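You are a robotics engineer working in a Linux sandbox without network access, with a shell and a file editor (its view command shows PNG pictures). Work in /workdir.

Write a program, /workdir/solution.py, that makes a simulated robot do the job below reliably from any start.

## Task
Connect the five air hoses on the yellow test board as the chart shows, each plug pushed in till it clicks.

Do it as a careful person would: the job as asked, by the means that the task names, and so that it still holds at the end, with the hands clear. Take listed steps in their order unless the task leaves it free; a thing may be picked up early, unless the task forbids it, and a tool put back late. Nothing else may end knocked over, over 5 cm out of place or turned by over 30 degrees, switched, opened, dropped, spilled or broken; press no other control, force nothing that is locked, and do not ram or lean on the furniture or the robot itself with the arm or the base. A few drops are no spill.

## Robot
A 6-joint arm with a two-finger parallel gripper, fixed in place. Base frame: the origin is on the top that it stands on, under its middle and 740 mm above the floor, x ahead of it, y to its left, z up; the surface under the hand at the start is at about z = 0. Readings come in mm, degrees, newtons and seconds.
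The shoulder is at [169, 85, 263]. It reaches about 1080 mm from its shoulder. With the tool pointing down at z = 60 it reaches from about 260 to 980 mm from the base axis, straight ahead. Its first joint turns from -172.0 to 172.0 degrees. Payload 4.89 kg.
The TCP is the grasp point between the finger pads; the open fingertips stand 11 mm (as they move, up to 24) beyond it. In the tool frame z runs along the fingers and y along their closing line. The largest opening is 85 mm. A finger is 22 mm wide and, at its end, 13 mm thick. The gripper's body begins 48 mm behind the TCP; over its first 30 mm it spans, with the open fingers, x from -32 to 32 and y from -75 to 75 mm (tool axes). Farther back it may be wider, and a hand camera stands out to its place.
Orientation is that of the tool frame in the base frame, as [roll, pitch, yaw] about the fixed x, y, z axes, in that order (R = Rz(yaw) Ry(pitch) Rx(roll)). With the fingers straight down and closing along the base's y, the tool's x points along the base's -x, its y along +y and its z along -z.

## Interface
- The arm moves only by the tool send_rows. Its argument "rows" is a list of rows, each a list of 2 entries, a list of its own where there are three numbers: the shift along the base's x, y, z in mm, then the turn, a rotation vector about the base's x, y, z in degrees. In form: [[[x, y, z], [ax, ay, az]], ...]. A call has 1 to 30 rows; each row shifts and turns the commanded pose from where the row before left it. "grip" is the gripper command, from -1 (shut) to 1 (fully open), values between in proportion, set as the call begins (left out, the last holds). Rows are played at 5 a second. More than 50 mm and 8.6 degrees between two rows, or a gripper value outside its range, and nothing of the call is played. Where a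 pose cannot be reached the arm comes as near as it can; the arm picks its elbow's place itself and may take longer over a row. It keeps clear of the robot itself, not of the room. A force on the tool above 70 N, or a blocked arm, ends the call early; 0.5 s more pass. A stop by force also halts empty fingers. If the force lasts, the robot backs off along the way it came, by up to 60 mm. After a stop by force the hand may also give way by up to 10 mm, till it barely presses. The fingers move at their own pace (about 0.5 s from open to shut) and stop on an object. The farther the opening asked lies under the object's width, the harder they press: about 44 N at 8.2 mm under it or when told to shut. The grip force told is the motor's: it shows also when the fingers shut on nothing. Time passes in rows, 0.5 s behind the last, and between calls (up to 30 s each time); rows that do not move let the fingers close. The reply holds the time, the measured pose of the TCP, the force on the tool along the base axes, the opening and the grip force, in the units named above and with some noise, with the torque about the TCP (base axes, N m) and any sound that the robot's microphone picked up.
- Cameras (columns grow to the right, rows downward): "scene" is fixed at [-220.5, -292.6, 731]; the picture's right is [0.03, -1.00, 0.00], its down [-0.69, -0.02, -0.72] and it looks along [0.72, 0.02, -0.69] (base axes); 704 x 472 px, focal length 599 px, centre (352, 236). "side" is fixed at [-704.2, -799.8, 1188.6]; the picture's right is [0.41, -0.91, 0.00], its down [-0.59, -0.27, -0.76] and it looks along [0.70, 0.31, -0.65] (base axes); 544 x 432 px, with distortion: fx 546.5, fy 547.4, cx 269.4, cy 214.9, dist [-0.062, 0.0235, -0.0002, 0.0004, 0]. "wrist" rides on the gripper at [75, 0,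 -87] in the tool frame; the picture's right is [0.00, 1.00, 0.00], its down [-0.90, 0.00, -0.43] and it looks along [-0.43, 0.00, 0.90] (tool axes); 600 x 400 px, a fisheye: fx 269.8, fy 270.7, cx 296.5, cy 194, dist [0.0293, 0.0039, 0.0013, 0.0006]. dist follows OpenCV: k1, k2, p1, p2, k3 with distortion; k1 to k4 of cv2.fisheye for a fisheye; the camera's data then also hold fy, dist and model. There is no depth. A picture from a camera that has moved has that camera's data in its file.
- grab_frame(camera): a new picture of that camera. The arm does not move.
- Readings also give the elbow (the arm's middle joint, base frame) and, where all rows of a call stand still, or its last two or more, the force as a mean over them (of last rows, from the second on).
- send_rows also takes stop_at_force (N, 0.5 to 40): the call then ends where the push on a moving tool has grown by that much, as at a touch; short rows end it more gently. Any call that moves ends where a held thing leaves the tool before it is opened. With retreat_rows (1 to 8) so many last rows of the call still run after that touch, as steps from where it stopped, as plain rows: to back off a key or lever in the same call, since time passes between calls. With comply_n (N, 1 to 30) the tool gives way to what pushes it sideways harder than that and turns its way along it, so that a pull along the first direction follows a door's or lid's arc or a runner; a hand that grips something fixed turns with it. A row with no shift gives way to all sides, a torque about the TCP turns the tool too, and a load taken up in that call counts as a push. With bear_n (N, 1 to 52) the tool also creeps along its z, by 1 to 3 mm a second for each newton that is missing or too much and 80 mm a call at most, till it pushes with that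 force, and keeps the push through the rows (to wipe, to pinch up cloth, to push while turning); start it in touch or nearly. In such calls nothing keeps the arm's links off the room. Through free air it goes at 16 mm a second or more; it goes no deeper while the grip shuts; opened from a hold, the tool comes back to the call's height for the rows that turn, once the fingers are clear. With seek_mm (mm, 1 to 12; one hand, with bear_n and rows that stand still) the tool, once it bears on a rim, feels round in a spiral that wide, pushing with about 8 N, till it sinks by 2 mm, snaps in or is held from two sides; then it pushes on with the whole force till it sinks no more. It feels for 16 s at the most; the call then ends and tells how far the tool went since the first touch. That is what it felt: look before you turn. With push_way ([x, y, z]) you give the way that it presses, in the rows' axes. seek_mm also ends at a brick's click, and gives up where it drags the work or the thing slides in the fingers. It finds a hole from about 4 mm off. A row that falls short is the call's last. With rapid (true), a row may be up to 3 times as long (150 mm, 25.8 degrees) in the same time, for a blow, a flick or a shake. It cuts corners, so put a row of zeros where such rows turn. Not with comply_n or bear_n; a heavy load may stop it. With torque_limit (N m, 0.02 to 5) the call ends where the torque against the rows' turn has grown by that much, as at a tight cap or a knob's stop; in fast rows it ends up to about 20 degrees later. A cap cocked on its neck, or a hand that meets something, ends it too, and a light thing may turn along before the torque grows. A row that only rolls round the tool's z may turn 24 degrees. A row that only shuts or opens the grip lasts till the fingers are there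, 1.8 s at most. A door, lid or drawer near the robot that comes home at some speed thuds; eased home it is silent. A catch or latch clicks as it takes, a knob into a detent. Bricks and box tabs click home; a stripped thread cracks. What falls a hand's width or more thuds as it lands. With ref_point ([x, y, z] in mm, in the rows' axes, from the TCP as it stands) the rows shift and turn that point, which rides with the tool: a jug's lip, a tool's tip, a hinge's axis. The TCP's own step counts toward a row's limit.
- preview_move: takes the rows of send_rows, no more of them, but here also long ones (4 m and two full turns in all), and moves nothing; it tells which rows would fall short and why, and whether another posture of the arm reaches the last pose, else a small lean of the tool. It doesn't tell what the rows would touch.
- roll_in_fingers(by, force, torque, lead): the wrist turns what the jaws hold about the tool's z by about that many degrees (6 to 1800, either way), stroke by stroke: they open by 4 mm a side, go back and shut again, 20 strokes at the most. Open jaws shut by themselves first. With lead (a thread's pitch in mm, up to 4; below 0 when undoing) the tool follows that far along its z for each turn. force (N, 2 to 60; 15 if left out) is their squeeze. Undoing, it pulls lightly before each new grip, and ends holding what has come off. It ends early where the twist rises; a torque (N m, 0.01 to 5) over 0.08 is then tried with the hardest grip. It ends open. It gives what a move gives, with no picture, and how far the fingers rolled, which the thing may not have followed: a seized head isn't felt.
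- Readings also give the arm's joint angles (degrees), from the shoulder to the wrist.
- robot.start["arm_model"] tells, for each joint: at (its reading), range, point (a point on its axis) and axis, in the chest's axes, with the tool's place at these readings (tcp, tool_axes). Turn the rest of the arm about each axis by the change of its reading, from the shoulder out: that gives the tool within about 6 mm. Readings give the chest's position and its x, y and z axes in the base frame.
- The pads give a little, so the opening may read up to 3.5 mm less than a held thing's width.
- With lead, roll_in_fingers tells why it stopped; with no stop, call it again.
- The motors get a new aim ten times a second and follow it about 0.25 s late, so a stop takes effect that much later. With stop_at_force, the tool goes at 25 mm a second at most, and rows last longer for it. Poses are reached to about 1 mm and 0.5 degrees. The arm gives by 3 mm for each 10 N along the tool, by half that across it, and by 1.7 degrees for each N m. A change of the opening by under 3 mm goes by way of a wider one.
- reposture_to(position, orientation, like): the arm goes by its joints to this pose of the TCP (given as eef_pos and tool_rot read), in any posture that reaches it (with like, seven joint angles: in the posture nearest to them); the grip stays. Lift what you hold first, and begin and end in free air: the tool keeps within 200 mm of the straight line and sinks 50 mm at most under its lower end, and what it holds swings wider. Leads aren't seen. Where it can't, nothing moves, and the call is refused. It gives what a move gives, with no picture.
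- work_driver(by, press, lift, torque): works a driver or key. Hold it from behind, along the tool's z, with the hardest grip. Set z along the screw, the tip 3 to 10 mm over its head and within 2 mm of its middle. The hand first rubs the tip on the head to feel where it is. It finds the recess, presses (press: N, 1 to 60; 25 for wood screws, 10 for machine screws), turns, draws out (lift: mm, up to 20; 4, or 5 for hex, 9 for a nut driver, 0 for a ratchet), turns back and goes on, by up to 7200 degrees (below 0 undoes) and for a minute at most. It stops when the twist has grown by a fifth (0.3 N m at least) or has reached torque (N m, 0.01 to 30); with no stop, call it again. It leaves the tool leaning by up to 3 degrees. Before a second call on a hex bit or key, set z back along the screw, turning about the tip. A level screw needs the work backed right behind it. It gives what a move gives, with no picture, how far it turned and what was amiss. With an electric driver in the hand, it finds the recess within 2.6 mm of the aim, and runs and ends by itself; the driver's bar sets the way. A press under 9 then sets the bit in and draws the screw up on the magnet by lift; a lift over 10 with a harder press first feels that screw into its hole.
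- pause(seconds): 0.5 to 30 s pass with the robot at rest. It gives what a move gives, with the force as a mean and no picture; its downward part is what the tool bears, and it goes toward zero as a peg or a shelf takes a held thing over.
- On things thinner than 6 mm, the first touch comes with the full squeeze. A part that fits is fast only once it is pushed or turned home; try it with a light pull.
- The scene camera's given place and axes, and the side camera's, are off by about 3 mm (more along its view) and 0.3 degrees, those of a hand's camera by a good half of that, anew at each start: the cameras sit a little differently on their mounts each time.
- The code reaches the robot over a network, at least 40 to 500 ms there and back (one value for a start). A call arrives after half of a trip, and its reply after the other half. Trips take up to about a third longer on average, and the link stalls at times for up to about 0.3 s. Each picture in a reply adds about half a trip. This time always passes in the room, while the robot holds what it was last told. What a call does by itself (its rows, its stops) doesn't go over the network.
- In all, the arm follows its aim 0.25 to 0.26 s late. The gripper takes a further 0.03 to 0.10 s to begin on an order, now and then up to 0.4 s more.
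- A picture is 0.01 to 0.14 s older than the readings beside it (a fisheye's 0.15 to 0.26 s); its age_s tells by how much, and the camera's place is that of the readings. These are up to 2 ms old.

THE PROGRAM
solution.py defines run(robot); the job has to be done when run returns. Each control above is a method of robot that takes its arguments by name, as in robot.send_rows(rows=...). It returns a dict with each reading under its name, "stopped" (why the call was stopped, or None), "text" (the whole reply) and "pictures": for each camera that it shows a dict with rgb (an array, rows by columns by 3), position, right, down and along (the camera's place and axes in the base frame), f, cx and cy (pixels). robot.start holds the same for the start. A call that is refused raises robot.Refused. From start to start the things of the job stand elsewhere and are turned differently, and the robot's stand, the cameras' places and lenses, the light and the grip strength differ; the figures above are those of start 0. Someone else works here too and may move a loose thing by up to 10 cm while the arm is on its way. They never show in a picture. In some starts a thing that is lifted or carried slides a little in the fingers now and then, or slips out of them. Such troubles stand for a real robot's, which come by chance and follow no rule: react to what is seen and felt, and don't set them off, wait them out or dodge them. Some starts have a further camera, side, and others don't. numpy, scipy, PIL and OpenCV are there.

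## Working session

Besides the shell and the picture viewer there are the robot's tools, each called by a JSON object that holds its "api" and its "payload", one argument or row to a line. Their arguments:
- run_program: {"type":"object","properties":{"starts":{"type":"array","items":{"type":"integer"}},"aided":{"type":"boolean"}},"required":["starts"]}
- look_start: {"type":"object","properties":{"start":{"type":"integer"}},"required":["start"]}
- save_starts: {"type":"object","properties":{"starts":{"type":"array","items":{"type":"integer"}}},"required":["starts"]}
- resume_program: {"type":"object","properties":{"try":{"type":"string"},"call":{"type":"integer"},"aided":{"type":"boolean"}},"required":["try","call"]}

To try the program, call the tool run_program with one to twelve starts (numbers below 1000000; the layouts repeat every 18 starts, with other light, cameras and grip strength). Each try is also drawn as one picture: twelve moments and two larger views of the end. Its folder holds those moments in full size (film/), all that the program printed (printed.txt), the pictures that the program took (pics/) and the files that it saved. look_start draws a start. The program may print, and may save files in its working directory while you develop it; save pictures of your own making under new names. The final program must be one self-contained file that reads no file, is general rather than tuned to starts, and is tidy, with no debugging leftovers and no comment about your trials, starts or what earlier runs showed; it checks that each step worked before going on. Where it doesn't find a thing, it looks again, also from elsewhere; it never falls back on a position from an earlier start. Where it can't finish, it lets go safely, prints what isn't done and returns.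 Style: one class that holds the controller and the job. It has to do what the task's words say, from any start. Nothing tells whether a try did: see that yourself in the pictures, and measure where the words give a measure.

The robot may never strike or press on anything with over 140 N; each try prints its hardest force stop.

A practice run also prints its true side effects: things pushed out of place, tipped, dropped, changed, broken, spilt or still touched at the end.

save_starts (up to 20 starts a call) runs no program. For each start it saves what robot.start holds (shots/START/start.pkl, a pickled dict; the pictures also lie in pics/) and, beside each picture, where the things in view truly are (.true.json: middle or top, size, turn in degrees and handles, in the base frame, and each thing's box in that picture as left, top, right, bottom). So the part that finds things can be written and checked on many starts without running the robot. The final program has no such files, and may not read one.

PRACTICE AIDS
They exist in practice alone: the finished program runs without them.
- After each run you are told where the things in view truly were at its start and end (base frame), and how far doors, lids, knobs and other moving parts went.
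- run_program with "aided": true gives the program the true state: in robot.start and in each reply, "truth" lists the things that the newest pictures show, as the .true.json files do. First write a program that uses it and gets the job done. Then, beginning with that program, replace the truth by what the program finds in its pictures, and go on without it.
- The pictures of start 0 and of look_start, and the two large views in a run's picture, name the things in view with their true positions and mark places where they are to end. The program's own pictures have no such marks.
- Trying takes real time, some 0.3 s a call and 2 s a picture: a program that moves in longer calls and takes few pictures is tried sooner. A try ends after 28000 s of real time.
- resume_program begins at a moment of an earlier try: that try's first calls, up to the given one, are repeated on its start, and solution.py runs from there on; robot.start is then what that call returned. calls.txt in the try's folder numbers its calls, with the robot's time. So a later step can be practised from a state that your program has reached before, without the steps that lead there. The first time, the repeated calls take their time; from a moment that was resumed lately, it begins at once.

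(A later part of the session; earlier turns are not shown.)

```bash
cd /workdir/dev; cat p3_ctrl.py
```

```text
class HoseJob:
    """Drives the arm and does the job."""

    def __init__(self, robot):
        self.robot = robot
        self.reading = robot.start
        self.origin, self.axes = np.zeros(3), np.eye(3)
        self.mount = np.zeros(6)
        self.balance = 1.0
        self.board_found = self.calibrated = False
        self.table_edge = None
        self.opening = float(robot.start["opening"])
        self.heard = ""
        self.hold = None
        self.seated = {}
        self.bows = {}
        self.lines = {}
        self.landings = dict.fromkeys(PLAN, 270.0)
        self.refused = []
        self.shifted = []
        self.planned = {}
        self.botched = []
        self.pressed = []
        self.setbacks = 0
        self.tries = dict.fromkeys(PLAN, 0)
        self.unseen = dict.fromkeys(PLAN, 0)
        self.doubt = False
        self.read_arm(robot.start)

    # The arm's geometry

    def read_arm(self, start):
        model = start["arm_model"]
        point, axis = np.array(model["point"], float), np.array(model["axis"], float)
        point += start["chest position"]
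        tcp = np.array(model["tcp"], float) + start["chest position"]

        def flat_length(v):
            return np.linalg.norm(v - (v @ axis[1]) * axis[1])

        self.arm = SimpleNamespace(
            pivot=point[0], side=(point[5] - point[0]) @ axis[1], upper=flat_length(point[3] - point[1]),
            fore=flat_length(point[4] - point[3]), wrist=abs((tcp - point[5]) @ axis[5]),
            tool=abs((tcp - point[5]) @ axis[6]), ranges=np.delete(np.array(model["range"], float), 2, 0))

    def wrist_axes(self, positions, fingers):
        """For TCP places and finger directions in the base frame: the wrist's place and the arm's axes there."""
        wrist = positions - self.arm.tool * fingers
        out = wrist - self.arm.pivot
        radius = np.maximum(np.hypot(out[:, 0], out[:, 1]), self.arm.side + 1)
        swing = azimuth_of(out) - np.degrees(np.arcsin(self.arm.side / radius))
        left = heading(swing + 90)
        return wrist, swing, left, unit(np.cross(left, fingers))

    def posture(self, positions, rotations):
        """Joint angles (elbow up), how many degrees the nearest is from its end, and balls round the arm."""
        arm = self.arm
        positions, rotations = positions @ self.axes.T + self.origin, self.axes @ rotations
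        x, z = rotations[:, :, 0], rotations[:, :, 2]
        wrist, swing, left, back = self.wrist_axes(positions, z)
        ahead = heading(swing)
        knuckle = wrist + arm.wrist * back
        out, high = ((knuckle - arm.pivot) * ahead).sum(1), knuckle[:, 2] - arm.pivot[2]
        bend = np.arccos(np.clip((out ** 2 + high ** 2 - arm.upper ** 2 - arm.fore ** 2)
                                 / (2 * arm.upper * arm.fore), -1, 1))
        lean = np.arctan2(out, high) - np.arctan2(arm.fore * np.sin(bend), arm.upper + arm.fore * np.cos(bend))
        pitch = np.arctan2(back[:, 2], -(back * ahead).sum(1))
        joints = np.degrees(np.stack([
            np.radians(wrap(swing)), lean, bend, lean + bend - pitch, np.arccos(np.clip((z * left).sum(1), -1, 1)),
            np.arctan2((x * np.cross(z, back)).sum(1), (x * back).sum(1))], 1))
        spare = np.minimum(joints - arm.ranges[:, 0], arm.ranges[:, 1] - joints)
        spare[:, 1] = np.minimum(spare[:, 1], joints[:, 1] + 58)
        spare[:, 2] = np.minimum(joints[:, 2] - 14, 159.3 - joints[:, 2])
        spare[:, 4] = np.minimum(spare[:, 4], np.minimum(joints[:, 4], 180 - joints[:, 4]) - 18)
        elbow = arm.pivot + arm.upper * (np.sin(lean)[:, None] * ahead + np.cos(lean)[:, None] * UP)
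        inner = knuckle - (arm.side - 7) * left
        balls = [knuckle + 40 * back, knuckle, (knuckle + wrist) / 2, (knuckle + inner) / 2, inner,
                 0.8 * inner + 0.2 * elbow, 0.6 * inner + 0.4 * elbow, 0.3 * inner + 0.7 * elbow]
        balls += [elbow + side * left for side in (7, 70, 120, 155)]
        upper = [arm.pivot + 138 * left + part * (elbow - arm.pivot) for part in (0, 0.25, 0.5, 0.75)]
        return (joints, spare.min(1), (np.stack(balls, 1) - self.origin) @ self.axes,
                (np.stack(upper, 1) - self.origin) @ self.axes)

    # Clearance

    @contextmanager
    def ignoring(self, colour, socket=None):
        """Leave the bow of a hose, and the plug in a socket, out of the clearances for a while."""
        bows, seated = self.bows, self.seated
        self.bows = {other: bow for other, bow in bows.items() if other != colour}
        self.seated = {other: hose for other, hose in seated.items() if other != socket}
        try:
            yield
        finally:
            self.bows, self.seated = bows, seated

    def room_distance(self, points):
        """Distance of points from all that is fixed: table, board, seated plugs, chart, walls, the robot's foot."""
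        base = points @ self.axes.T + self.origin
        column = np.hypot(base[..., 0] - self.arm.pivot[0], base[..., 1] - self.arm.pivot[1]) - 72
        distance = np.minimum(box_distance(base, ROBOT_PLATE), np.maximum(column, base[..., 2] - 340))
        mast = np.linalg.norm(base[..., :2] - ROBOT_MAST, axis=-1) - MAST_RADIUS
        distance = np.minimum(distance, np.minimum(mast, points[..., 2]))
        if not self.board_found:
            return distance
        x, y, z = points[..., 0], points[..., 1], points[..., 2]
        chart = np.maximum((108 + 0.3 * z - y) * 0.95, z - 270)
        distance = np.minimum(distance, np.minimum(chart, np.minimum(390 - y, 590 - x)))
        low = z < 170
        near, nearest = points[low], distance[low]
        for part in BOARD_PARTS:
            nearest = np.minimum(nearest, box_distance(near, part))
        for name, mouth in SOCKETS.items():
            top = mouth[2] + (SEATED - TAIL if name in self.seated else 0)
            off = np.hypot(near[:, 0] - mouth[0], near[:, 1] - mouth[1]) - 8.5
            nearest = np.minimum(nearest, np.maximum(off, near[:, 2] - top))
        distance[low] = nearest
        return distance

    def clearances(self, positions, rotations, opening=PICK_OPENING, slack=0.0):
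        """For many poses: joints, spare joint travel, room at the fingertips and the rest, depth into hose bows."""
        joints, spare, arm_balls, upper_arm = self.posture(positions, rotations)
        fingers = positions[:, None] + finger_points(opening) @ rotations.transpose(0, 2, 1)
        hand = positions[:, None] + HAND_BALLS[:, :3] @ rotations.transpose(0, 2, 1)
        balls = np.concatenate([hand, arm_balls], 1)
        radii = np.concatenate([HAND_BALLS[:, 3], [48.0] * 8, [62.0] * 4])
        body = (self.room_distance(balls) - radii).min(1)
        own = np.linalg.norm(hand[:, :, None] - upper_arm[:, None], axis=-1) - HAND_BALLS[:, 3, None] - 66
        brush = np.zeros(len(positions))
        for colour, bow in self.bows.items():
            curtain, stray = hose_curtain(bow)
            margin = slack + stray + (10 if len(self.seated_ends(colour)) == 2 else 18)
            gap = cdist(balls.reshape(-1, 3), curtain).reshape(len(balls), -1, len(curtain)) - radii[:, None]
            tips = cdist(fingers[:, ::7].reshape(-1, 3), curtain).reshape(len(balls), -1, len(curtain))
            brush += (np.clip(margin - np.minimum(gap.min(1), tips.min(1)), 0, 50) ** 2).sum(1) / 120
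        return SimpleNamespace(joints=joints, spare=spare, tips=self.room_distance(fingers).min(1),
                               body=np.minimum(body, own.min((1, 2))), brush=brush)

    def pose_costs(self, positions, rotations, tips=15.0, body=12.0, opening=PICK_OPENING, slack=0.0):
        """A cost for each pose, infinite where the arm can't or mustn't go, and the joint angles."""
        room = self.clearances(np.asarray(positions), np.asarray(rotations), opening, slack)
        cost = room.brush + 0.5 * np.maximum(12 - room.spare, 0) + 0.3 * np.maximum(25 - room.body, 0)
        return np.where((room.spare > 3) & (room.tips >= tips) & (room.body >= body), cost, np.inf), room.joints

    # Moving

    @property
    def pose(self):
        rotation = Rotation.from_euler("xyz", self.reading["tool_rot"], degrees=True).as_matrix()
        return (np.array(self.reading["eef_pos"], float) - self.origin) @ self.axes, self.axes.T @ rotation

    def send(self, rows, **options):
        self.reading = self.robot.send_rows(rows=rows, **options)
        self.heard += " " + str(self.reading.get("heard") or "")
        return self.reading["stopped"]

    def rest(self, rows=1, **options):
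        return self.send([[[0, 0, 0], [0, 0, 0]]] * rows, **options)

    def set_opening(self, opening):
        self.opening = opening
        self.rest(3, grip=opening / 42.5 - 1)

    def trace(self, poses, shift=30.0, swing=7.5):
        """Closely spaced poses along straight legs, rolling the wrist the way round that its range allows."""
        positions, rotations = [poses[0][0][None]], [poses[0][1][None]]
        rolls = self.posture(np.array([p for p, _ in poses]), np.array([r for _, r in poses]))[0][:, 5]
        for (p0, r0), (p1, r1), roll0, roll1 in zip(poses, poses[1:], rolls, rolls[1:]):
            t = np.linspace(0, 1, 61)[:, None]
            places, z = p0 + t * (p1 - p0), unit(r0[:, 2] + t * (r1[:, 2] - r0[:, 2]))
            back = self.wrist_axes(places @ self.axes.T + self.origin, z @ self.axes.T)[3] @ self.axes
            roll = np.radians(roll0 + t * (roll1 - roll0))
            x = np.cos(roll) * back + np.sin(roll) * np.cross(z, back)
            frames = np.stack([x, np.cross(z, x), z], -1)
            turns = np.degrees(np.arccos(np.clip(((frames[1:] * frames[:-1]).sum((1, 2)) - 1) / 2, -1, 1)))
            effort = np.r_[0, np.cumsum(np.maximum(turns / swing, np.linalg.norm(p1 - p0) / 60 / shift) + 1e-9)]
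            marks = np.interp(np.linspace(0, effort[-1], int(effort[-1]) + 2)[1:], effort, np.arange(61))
            low = np.minimum(marks.astype(int), 59)
            u, _, v = np.linalg.svd(frames[low] + (marks - low)[:, None, None] * (frames[low + 1] - frames[low]))
            positions.append(p0 + marks[:, None] / 60 * (p1 - p0))
            rotations.append(u @ v)
        return np.concatenate(positions), np.concatenate(rotations)

    def path_cost(self, poses, margin):
        """Length plus brushing of a path; infinite if it comes closer to things than its own ends do."""
        positions, rotations = self.trace(poses, 20.0, 10.0)
        room = self.clearances(positions, rotations, self.opening, margin)
        for values, wanted in ((room.spare, 2.0), (room.tips, margin), (room.body, margin)):
            if values.min() < min(wanted, values[0], values[-1]) - 1:
                return np.inf
        return 0.3 * len(positions) + 0.5 * room.brush.sum()

    def follow(self, poses, shift=30.0, swing=7.5, settle=1, **options):
        """Go through these poses; gives the reason if the move was stopped."""
        positions, rotations = self.trace([self.pose] + list(poses), shift, swing)
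        shifts = np.diff(positions, axis=0) @ self.axes.T
        turns = Rotation.from_matrix(rotations[1:] @ rotations[:-1].transpose(0, 2, 1)).as_rotvec(degrees=True)
        rows = [[s.tolist(), t.tolist()] for s, t in zip(shifts, turns @ self.axes.T)]
        rows += [[[0, 0, 0], [0, 0, 0]]] * settle
        for first in range(0, len(rows), 30):
            stopped = self.send(rows[first:first + 30], **options)
            if stopped:
                return stopped
            if np.linalg.norm(self.pose[0] - positions[min(first + 30, len(shifts))]) > 12:
                self.note("short", self.pose[0], positions[min(first + 30, len(shifts))], self.reading["joint angles"], self.reading["text"][:300].replace("\n", " "))
                return "the arm fell short"
        return None

    def move(self, poses, shift=30.0, swing=7.5, **options):
        stopped = self.follow(poses, shift, swing, **options)
        if stopped:
            raise RuntimeError(f"a move ended early ({stopped})")

    def ways(self, start, goal):
        """Ways between two poses, in groups: over the top, wide of the robot, and by the front of the board."""
        ways = [[goal]]
        for height, forward in product((150, 240, 310), (0, 140)):
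            over = [(np.array([p[0], min(p[1], -forward) if forward else p[1], max(p[2], height)]), r)
                    for p, r in (start, goal)]
            ways += [[over[0], over[1], goal], [over[0], goal], [over[1], goal]]
        yield ways
        positions, rotations = self.trace([start, goal])
        middle = len(positions) // 2
        outward = unit((positions[middle] - (self.arm.pivot - self.origin) @ self.axes) * (1, 1, 0))
        yield [[(positions[middle] + out * outward + rise * UP, rotation), goal] for out in (90, 180, 270)
               for rise in (0, 100) for rotation in (rotations[middle], start[1], goal[1])]
        yield [[(np.array([x, -150.0, height]), tool_axes(azimuth, 0)), goal]
               for x, height, azimuth in product((-60, 120), (220, 300), (110, 180, 250))]

    def route(self, start, goal, margin):
        """The cheapest way of the first group that has a clear one, or None."""
        for ways in self.ways(start, goal):
            costs = [self.path_cost([start] + way, margin) for way in ways]
            if min(costs) < np.inf:
                return ways[int(np.argmin(costs))]
        return None

    def travel(self, poses, costs=0.0):
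        """Take the empty hand to the handiest of these poses."""
        if not len(poses):
            raise RuntimeError("no pose to go to")
        positions, rotations = np.array([p for p, _ in poses]), np.array([r for _, r in poses])
        total, joints = self.pose_costs(positions, rotations, slack=15.0)
        total = 2 * total + costs + np.abs(joints[:, 5] - self.reading["joint angles"][-1]) / 40
        for margin, index in product((15.0, 5.0), np.argsort(total)[:6]):
            way = total[index] < np.inf and self.route(self.pose, poses[index], margin)
            if way:
                return self.move(way, 35.0, 8.0, settle=2)
        raise RuntimeError("no clear way for the arm")

    # Looking

    def placed(self, view):
        return placed_view(view, self.origin, self.axes, self.mount)

    def raw_look(self):
        reply = self.robot.grab_frame(camera="wrist")
        self.truth = reply.get("truth")
        self.heard += " " + str(reply.get("heard") or "")
        view = make_view(reply["pictures"]["wrist"], self.balance)
        view.raw = reply["pictures"]["wrist"]["rgb"]
        view.free = free_pixels(view, self.reading["opening"])
        return view

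    def look(self):
        return self.placed(self.raw_look())

    @staticmethod
    def viewpoint(eye, target, azimuth):
        """The pose that puts the hand camera at the eye, with the target a little above the picture's middle."""
        sight = unit(np.asarray(target, float) - eye)
        y = unit(np.cross(sight, heading(azimuth)))
        z = turn(y, 14.0) @ sight
        rotation = np.stack([np.cross(y, z), y, z], -1)
        return eye - rotation @ (75.0, 0.0, -87.0), rotation

    def look_at(self, target, offsets, azimuths, costs=None):
        """Move the hand camera to one of these offsets from the target; earlier entries are preferred."""
        costs = 4.0 * np.arange(len(offsets)) if costs is None else costs
        choices = list(product(enumerate(offsets), enumerate(azimuths)))
        target = np.asarray(target, float)
        self.travel([self.viewpoint(target + offset, target, azimuth) for (_, offset), (_, azimuth) in choices],
                    np.array([costs[i] + 2.0 * j for (i, _), (j, _) in choices]))

    def locate_board(self):
        """Find the board by its colour, then fix it, and the hand camera's mounting, by the sockets."""
        self.origin, self.axes, self.board_found, self.balance = np.zeros(3), np.eye(3), False, 1.0
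        views = [make_view(picture) for name, picture in self.robot.start["pictures"].items() if name != "wrist"]
        position, rotation = self.pose
        self.opening = PICK_OPENING
        self.move([(np.r_[position[:2], max(position[2], 340.0)], rotation)], 25.0, grip=PICK_OPENING / 42.5 - 1)
        ruled_out = []
        for swing in (None, 0, 90, -90):
            if swing is not None:
                self.travel([(np.r_[position[:2], 400.0], tool_axes(azimuth_of(-position) + swing, 0))])
                views += [self.raw_look(), make_view(self.robot.grab_frame(camera="scene")["pictures"]["scene"])]
            score, middle, yaw = find_yellow_board(views, ruled_out)
            if score < 0.15:
                continue
            inward = unit((self.arm.pivot - middle) * (1, 1, 0))
            self.look_at(middle + 50 * UP, [390 * UP + back * inward for back in (0, 70, 140, 220)],
                         (yaw - 90, yaw + 90))
            views.append(self.raw_look())
            score, origin, yaw = match_board(views[-1], middle, yaw)
            self.note("board", score, origin, yaw)
            if score > 0.35:
                self.origin, self.axes, self.board_found = origin, turn(UP, yaw), True
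                table = sample(self.placed(views[-1]), views[-1].rgb, level_grid((-300, 300), (-200, -60), 0, 5))
                self.balance = 1 / np.median(table / (table.mean(-1, keepdims=True) + 1e-3), (0, 1))
                return self.calibrate()
            ruled_out.append(middle)
        raise RuntimeError("the yellow board was not found")

    def calibrate(self):
        views = []
        for target, offset, azimuths in (
                ((-190, 40, 52), (30, -40, 200), (270, 290, 250)), ((-10, 0, 52), (0, -120, 130), (270, 250, 290)),
                ((170, 40, 52), (-50, -40, 200), (250, 230, 210)), ((30, 0, 52), (-80, -20, 170), (180, 200, 160)),
                ((-40, 0, 52), (0, -20, 200), (90, 110, 130))):
            try:
                self.look_at(target, [np.add(offset, (back, -20 * up, 40 * up))
                                      for up in (0, 1, 2) for back in (0, -60, 60)], azimuths)
                views.append(self.raw_look())
            except RuntimeError:
                continue
        origin, yaw, mount, misses = fit_sockets(views, self.origin, azimuth_of(self.axes[:, 0]))
        self.note("calibration", len(misses), np.median(misses), origin, yaw, mount)
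        if (misses < 0.8).sum() < max(14, 0.75 * len(misses)):
            raise RuntimeError("too few of the board's sockets could be made out")
        self.origin, self.axes, self.mount, self.calibrated = origin, turn(UP, yaw), mount, True
```

```bash
cd /workdir/runs; for s in 160 172; do echo == $s; grep -v " plug \[" 039_start$s/log.txt | cut -c1-170 | grep -v "steer\|inspect" | head -150; done
```

```text
== 160
[5] board 0.68 [783.0, 73.0, 0.0] 0.0
[21] calibration 29 0.21 [780.53, 71.33, 0.07] 0.02 [1.13, -1.25, 1.06, 0.04, -0.09, 0.3]
[34] grasps yellow[89, -185, 17]=31ob green[228, -165, 7]=8 green[-149, -124, 7]=23yo orange[-109, -267, 7]=67b orange[240, -119, 7]=2 red[-248, -103, 7]=14y red[129, -64
[34] moves   r-248=-4 g228a=4 y89=12 g-149a=19 r-248a=29 y89a=40 g>y r>y g>o o>b
[34] CHOSE red  
[65] grasp 24.79 {'yellow': 4}
[72] hold 13.9 34.6 [-5.35, 0.0, 22.61] 42.1
[72] landing 32.49 valve 4 305.0 10.0
[100] feel 1 True -0.48
[100] lean -0.78 1.0 41.32
[104] push True 3.17 [-0.13, -0.03] [1.4, -0.3, -0.7] []
[108] seek  it sank and bears again, or is h 11.09 [-0.9, -0.29] ['snap']
[111] short [21.27, 8.06, 76.33] [21.27, 7.96, 63.01] [1.7, 51.5, 0.0, 100.5, 193.6, 108.5, 20.5] time_s: 111.3 eef_pos: [801.8, 79.4, 76.4] tool_rot: [179.2, 44.8, 153.8
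[111] press True 11.24 [-4.8, -2.5, 26.7] ['snap']
[113] eased 11.18 [-3.5, -1.4, 18.2]
[114] eased 11.18 [-1.4, -1.5, 12.1]
[115] eased 11.25 [-0.5, -0.8, 7.5]
[116] eased 11.22 [0.6, -1.1, 4.1]
[126] landed [-33.79, -31.0, 18.0] 305.12 266.98
[134] grasp 13.11 {'blue': 14}
[141] hold 14.4 34.9 [-0.52, 0.0, 20.63] 42.22
[151] MISHAP RuntimeError('the red plug sits badly in the fingers')
[152] put down 303.0
[169] landed [12.68, -19.69, 18.0] 302.98 288.42
[178] grasp 2.22 {}
[185] hold 14.1 35.0 [-1.11, 0.0, 21.23] 41.62
[204] feel 1 True 0.15
[204] lean 0.25 1.0 41.87
[208] push True 0.83 [-0.66, 0.29] [-1.6, 0.2, 0.0] []
[212] seek  it sank and bears again, or is h 11.24 [-0.35, -0.78] ['snap']
[215] short [169.78, 42.22, 83.13] [169.68, 42.72, 69.67] [-12.3, 73.8, 0.0, 32.1, 93.4, 46.3, -108.1] time_s: 215.2 eef_pos: [950.3, 113.6, 83.2] tool_rot: [-179.5, 45.1
[215] press True 11.3 [-7.8, 1.5, 26.4] ['snap']
[216] eased 11.28 [-5.3, 1.0, 15.7]
[218] eased 11.31 [-2.6, 0.9, 11.0]
[219] eased 11.26 [-1.7, 0.0, 6.9]
[220] eased 11.26 [-1.0, -0.4, 4.5]
[223] twist red -195.84
[233] grasps yellow[89, -185, 17]=34o green[228, -165, 7]=8 green[-149, -124, 7]=29y orange[240, -119, 7]=2 orange[-108, -267, 7]=67b blue[237, -216, 7]=7 blue[-139, -169
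[233] moves   y89=17 g228a=20 b237=30 g-149a=41 y89a=50 b237a=63 g>y g>o o>b
[233] CHOSE yellow  
[256] grasp 39.55 {'orange': 24}
[263] hold 13.9 34.6 [-5.6, 0.0, 22.19] 48.98
[263] landing 28.83 valve 3 305.0 14.0
[295] feel 1 True -1.34
[295] lean -2.2 1.0 46.77
[300] push True 4.36 [0.24, 0.01] [0.3, -0.2, -2.1] []
[307] seek  it sank and bears again, or is h 10.83 [-0.7, 0.11] ['snap']
[310] short [-22.13, 2.28, 72.73] [-21.43, 2.28, 59.56] [-4.5, 51.3, 0.0, 112.5, 213.6, 91.5, -0.7] time_s: 310.2 eef_pos: [758.4, 73.6, 72.8] tool_rot: [-177.7, 49.8, 17
[310] press True 11.29 [-4.2, -1.6, 25.8] ['snap']
[312] eased 11.33 [-1.8, -0.2, 13.9]
[312] eased 11.3 [-1.7, -0.5, 9.2]
[314] eased 11.28 [-1.1, -0.2, 5.3]
[323] landed [-14.18, -30.08, 18.0] 312.34 275.9
[332] grasp 2.43 {}
[338] hold 14.3 34.6 [-1.0, 0.0, 19.58] 42.25
[358] feel 1 True 0.28
[358] lean 0.46 1.0 42.71
[362] push True 0.1 [-0.2, 0.33] [-1.7, -0.5, -0.6] []
[366] seek  it sank and bears again, or is h 10.69 [-0.45, -0.62] ['snap']
[369] press True 10.61 [-0.2, 1.2, 0.6] ['snap']
[372] untwist yellow 261.74 VACUUM 290.0 195.0 cost 8.98
[372] grip seated VACUUM 0.0 8.98 42.0 290.0
[380] hold 19.2 34.7 [0.07, -0.0, 20.56] 42.0
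[385] swivelled [-3.4, -0.2, -0.1] [-0.01, 0.12, 0.01] 18.8 ['snap']
[388] press True 12.21 [-2.6, 0.4, 0.2] ['snap']
[392] twist yellow 166.74
[402] grasps green[210, -174, 7]=12 green[-154, -64, 7]=44y orange[240, -120, 7]=2 orange[-109, -268, 7]=67b blue[-138, -169, 7]=2 blue[239, -214, 7]=5
[402] moves   g210=-27 b239=-0 g-154=5 g210a=6 b239a=33 g-154a=38 g>o o>b
[402] CHOSE green  
[423] grasp 30.98 {'orange': 1}
[429] hold 14.0 35.1 [-5.2, 0.0, 21.64] 55.8
[429] landing 30.98 valve 1 325.0 18.29
[462] feel 1 True 0.05
[462] lean 0.09 1.0 55.89
[466] push True 1.06 [-0.39, -0.37] [-0.2, 0.0, -0.1] []
[472] seek  it sank and bears again, or is h 7.36 [-1.26, -0.92] []
[476] MISHAP0 rock valve 1 14 10.94 ['snap'] None
[479] press True 15.16 [0.6, -1.2, 0.0] ['snap']
[487] landed [18.25, 19.01, 18.0] 348.13 278.0
[514] grasp 4.41 {}
[520] hold 18.6 34.5 [-0.72, 0.0, 21.44] 48.93
[543] feel 1 True 1.94
[543] lean 3.17 1.0 52.09
[547] push True -0.46 [-0.14, -0.06] [0.1, 0.1, -0.4] []
[551] seek  it sank and bears again, or is h 10.9 [-0.86, -1.45] ['snap']
[553] press True 10.89 [-0.3, 0.3, 1.3] ['snap']
[556] untwist green 295.24 valve 1 285.0 220.0 cost 5.44
[556] grip seated valve 1 0.0 5.44 42.0 285.0
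[565] hold 13.8 34.8 [0.17, -0.0, 22.23] 42.0
[568] swivelled [-3.4, -0.9, 3.4] [-0.04, 0.08, 0.0] 13.8 ['snap']
[572] press True 12.17 [-0.5, -0.2, 0.3] ['snap']
[575] untwist green 230.24 valve 1 285.0 220.0 cost 5.44
[575] grip seated valve 1 0.0 5.44 42.0 285.0
[584] hold 14.4 34.9 [-0.22, -0.0, 21.13] 42.1
[587] swivelled [2.3, -4.5, 0.4] [-0.21, -0.09, -0.08] 14.4 ['snap']
[590] press True 11.9 [-1.8, -3.3, 0.9] ['snap']
[604] grasps orange[242, -119, 7]=2 orange[-107, -268, 7]=68b blue[239, -214, 7]=5 blue[-138, -169, 7]=2
[604] moves   o242=-46 o242a=-23 b239=-14 b239a=19 o-107=20 o-107a=43 o>b
[604] CHOSE orange  
[629] grasp 23.67 {}
[635] hold 14.2 35.2 [-5.02, 0.0, 22.6] 41.9
[635] landing 42.87 SWING B 265.0 38.0
[666] feel -1 True 1.51
[666] lean 2.48 1.0 44.37
[670] push True -2.66 [-0.29, 0.86] [1.9, 3.3, 3.8] []
[678] seek  it sank and bears again, or is h 5.51 [-1.46, 0.9] []
[682] MISHAP0 rock SWING B 2 7.2 [] None
[686] MISHAP0 rock SWING B 0 7.37 [] None
[689] press True 6.4 [-0.1, 1.0, 9.4] []
[690] eased 6.5 [0.7, 1.0, 3.2]
[690] MISHAP0 no click SWING B
[701] feel -1 True 0.97
[701] lean -3.41 1.0 40.97
[705] push True -2.43 [0.13, 0.01] [0.4, 1.1, 1.8] []
[710] seek  it sank and bears again, or is h 3.7 [-2.2, 0.01] []
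[714] MISHAP0 rock SWING B 7 5.57 [] None
[717] MISHAP0 rock SWING B 4 5.9 [] None
[721] press True 9.04 [2.6, 1.1, 6.5] []
[722] eased 8.98 [3.0, -2.2, 8.1]
[723] eased 8.9 [5.7, 0.3, 2.4]
[723] MISHAP0 no click SWING B
[733] feel -1 True 6.52
[733] lean 20.68 0.0 40.97
[736] push True -2.19 [-0.59, 0.71] [-0.5, 0.5, 1.1] []
[740] seek  it sank and bears again, or is h 4.37 [2.07, 3.07] []
[744] MISHAP0 rock SWING B 4 5.79 [] None
[748] MISHAP0 rock SWING B 3 5.65 [] None
[751] press True 5.19 [2.4, 0.4, 3.0] []
[751] MISHAP0 no click SWING B
[766] feel -1 True -8.29
[766] lean -18.57 1.0 22.4
[774] feel 1 True -0.44
[774] lean -0.72 1.0 21.68
[778] push True -2.61 [1.56, 0.03] [4.3, -1.3, -0.6] []
[784] seek  it sank and bears again, or is h -0.14 [1.19, -0.59] []
[784] MISHAP0 no click SWING B
[788] MISHAP RuntimeError('the plug did not click into SWING B')
[789] lane 2.38 [105.0, -95.0, 4.0] 180
[825] grasps orange[56, -115, 7]=10 orange[-321, -92, 9]=1 blue[-138, -168, 7]=2 blue[238, -214, 7]=6
[825] moves   b-138=-56 b238=-52 o-321=-47 o56=-38 o-321a=-24 b-138a=-23
[825] CHOSE blue  
[850] grasp 41.21 {}
[856] hold 14.2 34.5 [-3.58, 0.0, 22.04] 42.1
[856] landing 78.39 valve 5 205.0 -11.81
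[891] feel 1 True 0.4
[891] lean 0.66 1.0 42.76
[895] push True 0.29 [-0.62, -0.16] [-1.4, -0.1, -0.7] []
[903] seek  it sank and bears again, or is h 10.73 [-0.72, -0.37] ['snap']
[906] press True 10.85 [-1.6, 0.3, 3.0] ['snap']
[914] landed [19.95, -46.77, 18.0] 204.25 261.09
== 172
[6] board 0.7 [782.0, 73.0, 0.0] 0.0
[24] calibration 30 0.25 [779.68, 70.79, 0.17] -0.04 [-0.13, 0.83, -0.17, 0.2, -0.17, -0.01]
[38] grasps yellow[-208, -90, 7]=24g yellow[171, -101, 7]=32r green[-264, -64, 7]=46 green[115, -57, 7]=infr orange[-106, -126, 7]=39r orange[267, -171, 7]=4 red[-106, -1
[38] moves   r271=0 r-106=23 r~-62a=30 o267a=31 b-213a=32 r271a=33 r>y
[38] CHOSE red  
[81] grasp 78.16 {}
[86] touch [0.02, 1.38, -0.57]
[89] hold 14.6 38.4 [-7.65, -0.0, 28.54] 55.9
[89] landing 55.81 valve 4 305.0 24.0
[121] feel 1 True 1.44
[121] lean 2.35 1.0 58.25
[125] push True 1.03 [-0.07, -0.66] [-0.4, 0.2, -0.9] []
[130] seek  it sank and bears again, or is h 10.84 [-1.21, -0.62] ['snap']
[133] press True 10.99 [1.4, 0.3, 3.6] ['snap']
[142] landed [-18.92, -40.36, 18.0] 319.66 273.19
[149] dear 53.4 43.88 {'orange': 108}
[149] MISHAP0 sweep red 319.66 303.0 -11.5 1.0 48.0 20.0 20.0
[182] landed [23.92, 9.46, 18.0] 308.33 271.27
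[192] grasp 4.07 {}
[199] hold 19.3 38.8 [-2.19, 0.0, 19.83] 34.9
[220] feel 1 True 2.07
[220] lean 3.4 1.0 38.3
[224] push True 0.76 [0.4, -0.09] [-1.2, -0.5, 0.0] []
[228] seek  it sank and bears again, or is h 11.66 [0.13, -0.39] ['snap']
[232] short [170.29, 44.73, 82.33] [170.19, 45.13, 69.19] [-11.3, 72.7, 0.0, 33.0, 96.0, 50.5, -105.4] time_s: 231.7 eef_pos: [950.0, 115.4, 82.5] tool_rot: [-179.7, 40.5
[232] press True 11.69 [-8.5, 2.9, 24.6] ['snap']
[233] eased 11.74 [-5.7, 1.8, 16.9]
[234] eased 11.69 [-3.7, 1.2, 10.2]
[236] eased 11.71 [-1.5, 1.1, 7.0]
[237] eased 11.73 [-0.8, 1.1, 2.1]
[240] twist red -190.49
[251] grasps yellow[-208, -90, 7]=22g yellow[171, -101, 7]=8 green[-264, -64, 7]=53y green[115, -57, 7]=inf orange[-106, -127, 7]=2 orange[269, -167, 7]=4 blue[165, -209,
[251] moves   b165=-15 b-213=-15 y171=-6 y-208=9 o-106a=15 o269a=17
[251] CHOSE blue  
[286] grasp 38.13 {}
[293] hold 14.1 38.4 [-4.91, 0.0, 21.71] 41.8
[293] landing 72.18 valve 5 205.0 -11.81
[331] feel 1 True 0.28
[331] lean 0.46 1.0 42.26
[336] push True 3.63 [0.34, 0.09] [-0.4, 0.1, -2.1] []
[344] seek  it sank and bears again, or is h 10.45 [0.18, -1.04] ['snap']
[347] press True 10.72 [-1.9, 0.9, 3.4] ['snap']
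[356] landed [-8.49, -31.47, 18.0] 199.03 281.91
[366] grasp 35.74 {'yellow': 16}
[374] hold 19.4 38.8 [0.39, -0.0, 23.12] 49.16
[397] feel 1 True 1.78
[397] lean 2.91 1.0 52.08
[400] push True -1.08 [0.89, -0.11] [1.0, 0.1, 0.0] []
[405] seek  it sank and bears again, or is h 9.35 [0.3, -1.05] ['snap']
[408] press True 9.34 [-1.4, 0.9, 3.2] ['snap']
[424] grasps yellow[-211, -78, 7]=37g yellow[168, -101, 7]=9 green[-264, -64, 7]=52y green[115, -57, 7]=inf orange[-106, -127, 7]=2 orange[269, -166, 7]=4
[424] moves   y168=49 y-211=78 o-106a=81 y168a=82 o269a=82 g-264a=88
[424] CHOSE yellow  
[456] grasp 19.75 {}
[464] hold 14.3 38.8 [-3.86, -0.0, 23.15] 41.9
[464] landing 17.06 valve 3 305.0 12.0
[497] feel 1 True 0.31
[497] lean 0.5 1.0 42.4
[501] push True 0.31 [0.26, -0.09] [-0.3, -0.6, -0.6] []
[505] seek  it sank and bears again, or is h 10.63 [-0.84, 0.11] ['snap']
[508] press True 10.57 [0.0, 0.0, -0.5] ['snap']
[518] landed [20.3, -12.55, 18.0] 317.93 288.44
[527] grasp 1.51 {}
[534] hold 14.2 38.2 [-4.15, -0.0, 20.77] 41.82
[557] feel 1 True 1.3
[557] lean 2.13 1.0 43.95
[561] push True 3.34 [0.23, 0.08] [-0.1, -0.4, -1.4] []
[565] seek  it sank and bears again, or is h 11.13 [0.04, -0.9] ['snap']
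[568] press True 11.04 [-0.7, 1.1, 1.3] ['snap']
[571] untwist yellow 267.33 VACUUM 290.0 195.0 cost 8.98
[571] grip seated VACUUM 0.0 8.98 42.0 290.0
[580] hold 19.3 39.0 [0.24, 0.0, 21.25] 42.1
[585] swivelled [-5.2, 0.3, 0.8] [0.03, 0.12, 0.04] 18.7 ['snap']
[589] short [-163.63, 65.3, 74.33] [-163.63, 65.2, 61.95] [-6.1, 42.7, 0.0, 134.3, 218.4, 75.4, -15.3] time_s: 588.8 eef_pos: [616.1, 136.2, 74.5] tool_rot: [179.4, 43.4,
[589] press True 12.28 [-3.4, 5.2, 25.7] ['snap']
[590] eased 12.33 [-1.6, 3.9, 16.2]
[592] eased 12.33 [-3.5, 4.3, 8.9]
[593] eased 12.25 [-0.6, 3.5, 4.1]
[597] twist yellow 172.33
[609] grasps green[-266, -63, 7]=50y green[114, -57, 7]=inf orange[-106, -127, 7]=2 orange[269, -159, 7]=4
[609] moves   g-266=52 g~-171a=81 g~-146a=83 o-106a=84 g~-196a=84 g-266a=85
[609] CHOSE green  
[631] grasp 63.72 {}
[638] hold 14.1 39.0 [-7.24, -0.0, 27.55] 56.2
[638] landing 28.48 valve 1 305.0 29.77
[671] feel 1 True 0.45
[671] lean 0.73 1.0 56.93
[675] push True 1.75 [0.23, -0.74] [0.3, -1.3, -0.5] []
[680] seek  it sank and bears again, or is h 11.54 [-0.7, -1.0] ['snap']
[683] press True 11.56 [0.3, -0.2, 5.2] ['snap']
[692] landed [-54.11, -46.15, 18.0] 319.4 244.47
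[704] grasp 2.03 {}
[712] hold 14.1 38.3 [0.01, 0.0, 19.84] 41.92
[733] feel 1 True -0.03
[733] lean -0.04 1.0 41.88
[737] push True 2.35 [0.66, -0.12] [1.6, 0.3, -0.1] []
[741] seek  it sank and bears again, or is h 11.03 [0.43, -0.61] ['snap']
[744] press True 10.91 [0.6, 1.2, 1.4] ['snap']
[747] untwist green 261.51 valve 1 285.0 220.0 cost 5.44
[747] grip seated valve 1 0.0 5.44 42.0 285.0
[757] hold 14.1 38.9 [0.48, 0.0, 20.29] 42.3
[761] swivelled [-3.0, 2.7, 0.2] [0.02, 0.08, 0.07] 14.1 ['snap']
[764] press True 12.17 [-0.3, 0.1, -0.5] ['snap']
[767] twist green 196.51
[778] grasps orange[-108, -128, 7]=2 orange[269, -160, 7]=4
[778] moves   o-108=2 o269=4 o-108a=35 o269a=37
[778] CHOSE orange  
[796] grasp 23.37 {}
[803] hold 13.8 39.1 [-4.04, -0.0, 22.95] 41.9
[803] landing 42.54 SWING B 285.0 29.14
[834] feel -1 True 4.91
[834] lean 8.03 0.6 46.72
[839] push True -0.9 [0.63, 1.01] [2.2, 2.9, 5.2] []
[849] seek  it sank and bears again, or is h 7.3 [6.03, 5.36] []
[853] MISHAP0 rock SWING B 0 8.57 [] None
[857] MISHAP0 rock SWING B 0 8.59 [] None
[860] press True 7.75 [0.2, 2.2, 4.6] []
[860] MISHAP0 no click SWING B
[873] feel -1 True -1.18
[873] lean -6.94 1.0 39.78
[877] push True -2.27 [-1.22, 0.35] [0.0, -0.6, 1.4] []
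[880] seek  it sank and bears again, or is h 4.69 [-2.28, 0.55] []
[884] MISHAP0 rock SWING B 6 8.89 ['snap'] None
[887] press True 8.5 [2.8, 0.8, 3.2] ['snap']
[898] MISHAP0 free end not at once 3
[908] landed [88.36, 66.02, 18.0] 335.53 299.81
[922] grasp 38.24 {'yellow': 3}
[929] hold 14.5 39.1 [-5.72, 0.0, 25.47] 55.84
[945] feel 1 True 1.07
[945] lean 1.75 1.0 57.59
[950] push True 4.12 [-0.1, 0.05] [0.5, 0.7, -2.7] []
[957] seek  it sank and bears again, or is h 11.45 [0.29, -2.14] ['snap']
[960] press True 11.55 [-0.1, 1.5, 3.8] ['snap']
[976] MISHAP0 press again SWING B 0.0
[976] grip seated SWING B 0.0 13.48 56.0 260.0
[987] touch [0.31, -0.71, -9.9]
[988] closed 25.6 [-0.4, -0.47, -10.8]
[988] MISHAP RuntimeError('the fingers did not get the orange plug')
[1010] SEATED 10 True setbacks 1
```

```bash
cd /workdir/runs; for f in 03[2-9]_start*/log.txt; do s=${f%%/*}; n=${s##*start}; echo -n "$s L$((n%18)): "; grep -A400 "CHOSE orange  " $f | grep -m1 "landing" | tr '\n' ' '; echo -n " | noclick $(grep -c 'no click' $f) sweeps $(grep -c 'sweep' $f) replug $(grep -c replug $f) mishap $(grep -c 'MISHAP ' $f) "; tail -1 $f; done; cat ../dev/fake.py | head -80
```

```text
033_start83 L11:  | noclick 0 sweeps 0 replug 0 mishap 0 [502] hold 14.7 26.0 [-0.53, -0.0, 21.03] 41.9
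034_start130 L4: [861] landing 60.97 valve 2 325.0 19.68  | noclick 0 sweeps 0 replug 0 mishap 0 [994] SEATED 10 True setbacks 0
034_start131 L5: [441] landing 76.7 valve 2 335.0 11.93  | noclick 0 sweeps 0 replug 0 mishap 2 [1008] SEATED 10 True setbacks 2
034_start132 L6: [798] landing 75.86 valve 2 325.0 19.68  | noclick 0 sweeps 0 replug 0 mishap 0 [947] SEATED 10 True setbacks 0
034_start133 L7: [749] landing 75.85 valve 2 325.0 19.68  | noclick 0 sweeps 0 replug 0 mishap 0 [885] SEATED 10 True setbacks 0
034_start134 L8: [760] landing 76.06 valve 2 325.0 19.68  | noclick 0 sweeps 0 replug 0 mishap 1 [911] SEATED 10 True setbacks 1
034_start135 L9: [650] landing 91.24 valve 2 325.0 19.68  | noclick 0 sweeps 1 replug 0 mishap 2 [964] SEATED 10 True setbacks 2
034_start136 L10: [802] landing 43.02 SWING B 285.0 29.14  | noclick 0 sweeps 1 replug 0 mishap 0 [932] SEATED 10 True setbacks 0
034_start137 L11: [810] landing 43.41 SWING B 285.0 29.14  | noclick 1 sweeps 0 replug 0 mishap 1 [1046] SEATED 10 True setbacks 1
034_start138 L12: [718] landing 61.48 valve 2 325.0 19.68  | noclick 0 sweeps 0 replug 0 mishap 0 [858] SEATED 10 True setbacks 0
035_start139 L13: [419] landing 76.7 valve 2 325.0 19.68  | noclick 0 sweeps 0 replug 0 mishap 0 [875] SEATED 10 True setbacks 0
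035_start140 L14: [862] landing 75.95 valve 2 325.0 19.68  | noclick 0 sweeps 0 replug 0 mishap 0 [991] SEATED 10 True setbacks 0
035_start141 L15: [913] landing 76.41 valve 2 325.0 19.68  | noclick 0 sweeps 0 replug 0 mishap 0 [1049] SEATED 10 True setbacks 0
035_start142 L16: [608] landing 42.82 SWING B 265.0 38.0  | noclick 0 sweeps 0 replug 0 mishap 4 [1070] SEATED 10 True setbacks 4
035_start143 L17: [981] landing 76.24 valve 2 325.0 19.68  | noclick 0 sweeps 0 replug 0 mishap 1 [1145] SEATED 10 True setbacks 1
035_start144 L0: [731] landing 91.37 valve 2 325.0 19.68  | noclick 0 sweeps 0 replug 0 mishap 0 [868] SEATED 10 True setbacks 0
035_start145 L1: [538] landing 92.35 valve 2 325.0 19.68  | noclick 0 sweeps 0 replug 0 mishap 1 [1063] SEATED 10 True setbacks 1
035_start146 L2: [660] landing 74.5 valve 2 325.0 19.68  | noclick 0 sweeps 0 replug 0 mishap 0 [934] SEATED 10 True setbacks 0
035_start147 L3: [421] landing 73.82 valve 2 325.0 19.56  | noclick 0 sweeps 0 replug 0 mishap 0 [875] SEATED 10 True setbacks 0
037_start139 L13:  | noclick 0 sweeps 0 replug 0 mishap 0 [118] press True 11.3 [0.4, 0.7, 0.3] ['snap']
038_start139 L13:  | noclick 0 sweeps 0 replug 0 mishap 0 [125] press True 10.92 [-0.1, -0.1, 0.7] ['snap']
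039_start157 L13: [471] landing 76.69 valve 2 325.0 19.68  | noclick 0 sweeps 0 replug 0 mishap 0 [1038] SEATED 10 True setbacks 0
039_start158 L14: [1026] landing 75.97 valve 2 325.0 19.68  | noclick 0 sweeps 1 replug 0 mishap 0 [1171] SEATED 10 True setbacks 0
039_start160 L16: [635] landing 42.87 SWING B 265.0 38.0  | noclick 8 sweeps 0 replug 0 mishap 3 [1371] SEATED 10 True setbacks 3
039_start161 L17: [984] landing 75.96 valve 2 325.0 19.68  | noclick 0 sweeps 0 replug 1 mishap 0 [1142] SEATED 10 True setbacks 0
039_start164 L2: [648] landing 74.27 valve 2 325.0 19.68  | noclick 0 sweeps 0 replug 0 mishap 0 [926] SEATED 10 True setbacks 0
039_start172 L10: [803] landing 42.54 SWING B 285.0 29.14  | noclick 1 sweeps 1 replug 0 mishap 1 [1010] SEATED 10 True setbacks 1
039_start173 L11: [776] landing 42.98 SWING B 285.0 29.14  | noclick 0 sweeps 0 replug 0 mishap 0 [902] SEATED 10 True setbacks 0
039_start174 L12: [739] landing 61.5 valve 2 325.0 19.68  | noclick 0 sweeps 0 replug 0 mishap 0 [888] SEATED 10 True setbacks 0
"""kinematic stand-in: python3 fake.py seed layouts..."""
import sys,json,time,os
from viz import *
import solution as S
LAY={}
def truth(n):
    T={}
    for cam in ('side','scene','wrist'):
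        f=f'../shots/{n}/pics/000_{cam}.true.json'
        if os.path.exists(f):
            t=json.load(open(f)); t=t if isinstance(t,list) else t.get('things',t)
            for x in t: T[(x['name'],tuple(x['centre']))]=x
    return list(T.values())
def frame(n):
    f=f'/tmp/frame{n}.pkl'
    if not os.path.exists(f):
        st=pickle.load(open(f'../shots/{n}/start.pkl','rb'))
        V=[make_view(p) for k,p in st['pictures'].items() if k!='wrist']
        sc,mid,yaw=find_yellow_board(V,[])
        yaw=90.0 if abs(yaw-90)<30 else 0.0
        best=max((match_board(v,mid,yaw) for v in V),key=lambda b:b[0])
        o=best[1] if abs(wrap(best[2]-yaw))<5 else mid-turn(UP,yaw)@(0,28,0)
        pickle.dump((o,yaw),open(f,'wb'))
    return pickle.load(open(f,'rb'))
class Fake(HoseJob):
    def __init__(s,n,seed,verbose):
        st=pickle.load(open(f'../shots/{n}/start.pkl','rb')); s.rng=np.random.default_rng(seed*100+n); s.verbose=verbose
        super().__init__(SimpleNamespace(start=st,Refused=KeyError)); s.reading=dict(st); s.truth=None; s.n=n
        s.origin,yaw=frame(n); s.axes=turn(UP,yaw); s.board_found=True; s.table_edge=-275.; s.opening=26.; s.worst=99; s.loglines=[]
        s.P={}
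        for c in PLAN:
            q=[(np.array(x['centre'])-s.origin)@s.axes for x in truth(n) if x['name']==c+' hose plug']
            q=[p for p in q if p[2]>0 and p[1]<-50] if seed==0 else []
            if len(q)<2:
                m=np.array([s.rng.uniform(-80,100),s.rng.uniform(-220,-120),7]); h=heading(s.rng.uniform(-12,12)); q=[m+190*h,m-190*h]
            s.P[c]=[s.mk(c,np.r_[q[i][:2],7],azimuth_of(q[i]-q[1-i])+s.rng.normal()*12,0) for i in (0,1)]
        S.find_plugs=lambda views,c:list(s.P[c]); S.fit_plug=lambda views,c,centre,a=None:min(s.P[c],key=lambda p:np.linalg.norm(p.centre-centre))
        S.find_hose=s.fh; S.find_crossings=lambda v,l:[SimpleNamespace(upper=a,lower=b,place=l[a][30]) for a,b in combinations(l,2) if s.rng.random()<.2]; S.touched_volume=lambda v,c,ce,p:np.zeros(len(p)); S.FORCE=float(os.environ.get('FORCE',0)); S.presence=lambda v,c,p:np.zeros(p.shape[:-1])
    def fh(s,v,c,e):
        P=s.P[c]
        if len(P)<2: return [],None
        P[0].far_end=P[1].centre; P[1].far_end=P[0].centre
        L=np.linspace(P[0].centre+TAIL*P[0].axis,P[1].centre+TAIL*P[1].axis,69); L[:,2]=3.2
        return list(P),L
    def mk(s,c,p,az,dip): return SimpleNamespace(bare=False,colour=c,centre=p,angles=np.array([az,dip,0.]),axis=heading(az,dip),sound=True,misfit=0.1)
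    def send(s,rows,**o):
        r=s.reading; p=np.array(r['eef_pos'],float); R=Rotation.from_euler('xyz',r['tool_rot'],degrees=True); PP=[];RR=[]
        for a,b in rows:
            assert np.linalg.norm(a)<=50 and np.linalg.norm(b)<=8.6,(a,b)
            p=p+a; R=Rotation.from_rotvec(b,degrees=True)*R; PP.append((p-s.origin)@s.axes); RR.append(s.axes.T@R.as_matrix())
        room=s.clearances(np.array(PP),np.array(RR),s.opening)
        J=np.vstack([np.delete(r['joint angles'],2),room.joints])
        if room.spare.min()<0 or room.body.min()<2 or np.abs(np.diff(J,axis=0)).max()>25: s.note('MISHAP','BAD',room.spare.min(),room.body.min(),np.abs(np.diff(J,axis=0)).max())
        if room.brush.max()>45: s.note('brush',room.brush.max())
        s.worst=min(s.worst,room.body.min())
        r.update(eef_pos=p,tool_rot=R.as_euler('xyz',degrees=True),time_s=r['time_s']+.2*len(rows)+.7); r['joint angles']=np.insert(room.joints[-1],2,0)
        if 'grip' in o: r['opening']=14. if o['grip']<-.99 else (o['grip']+1)*42.5
        if 'stop_at_force' in o and s.hold and 3<o['stop_at_force']<5: s.heard+=' snap'
    def locate_board(s):
        p,r=s.pose; s.move([(np.r_[p[:2],340],r)]); s.calibrated=True
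    def look(s): return SimpleNamespace(free=None,position=s.pose[0]+s.pose[1]@(75,0,-87))
    def film(s): pass
    def keep(s,*a,**k): pass
    def tell(s,p): pass
    def check_hold(s,a): pass
    def follow(s,poses,*a,**o):
        if o.get('stop_at_force')==2.0:
            p,r=poses[0]; HoseJob.follow(s,[(p+14.1*unit(s.pose[0]-p),r)],*a,**o); return 'touch'
        return HoseJob.follow(s,poses,*a,**o)
    def hangs_over_edge(s,c): return False
    def inspect(s):
        S.sample=lambda *a:1; S.collar_rise=lambda *a:((1.5 if not s.pressed and os.environ.get('PRESS') else 0),1); r=HoseJob.inspect(s); S.sample=sample; return r
    def sweep(s,c,place,costs):
        HoseJob.sweep(s,c,place,costs); b=s.landings[c]+s.rng.normal()*4
        s.P[c]=[s.mk(c,SOCKETS[s.sockets_of(c)[0]]*(1,1,0)+s.rng.uniform(250,295)*heading(b)+17*UP,b+s.rng.normal()*12,s.rng.uniform(34,45))]
    def expect_free_end(s,c,sock,b):
        super().expect_free_end(c,sock,b)
        if sock not in s.seated or s.hold:
            b=np.clip(b+s.rng.normal()*12,190,352); s.P[c]=[s.mk(c,SOCKETS[sock]*(1,1,0)+s.rng.uniform(250,295)*heading(b)+17*UP,b+s.rng.normal()*15-(6 if b>270 else -6),s.rng.uniform(34,45))]
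    def release(s):
```

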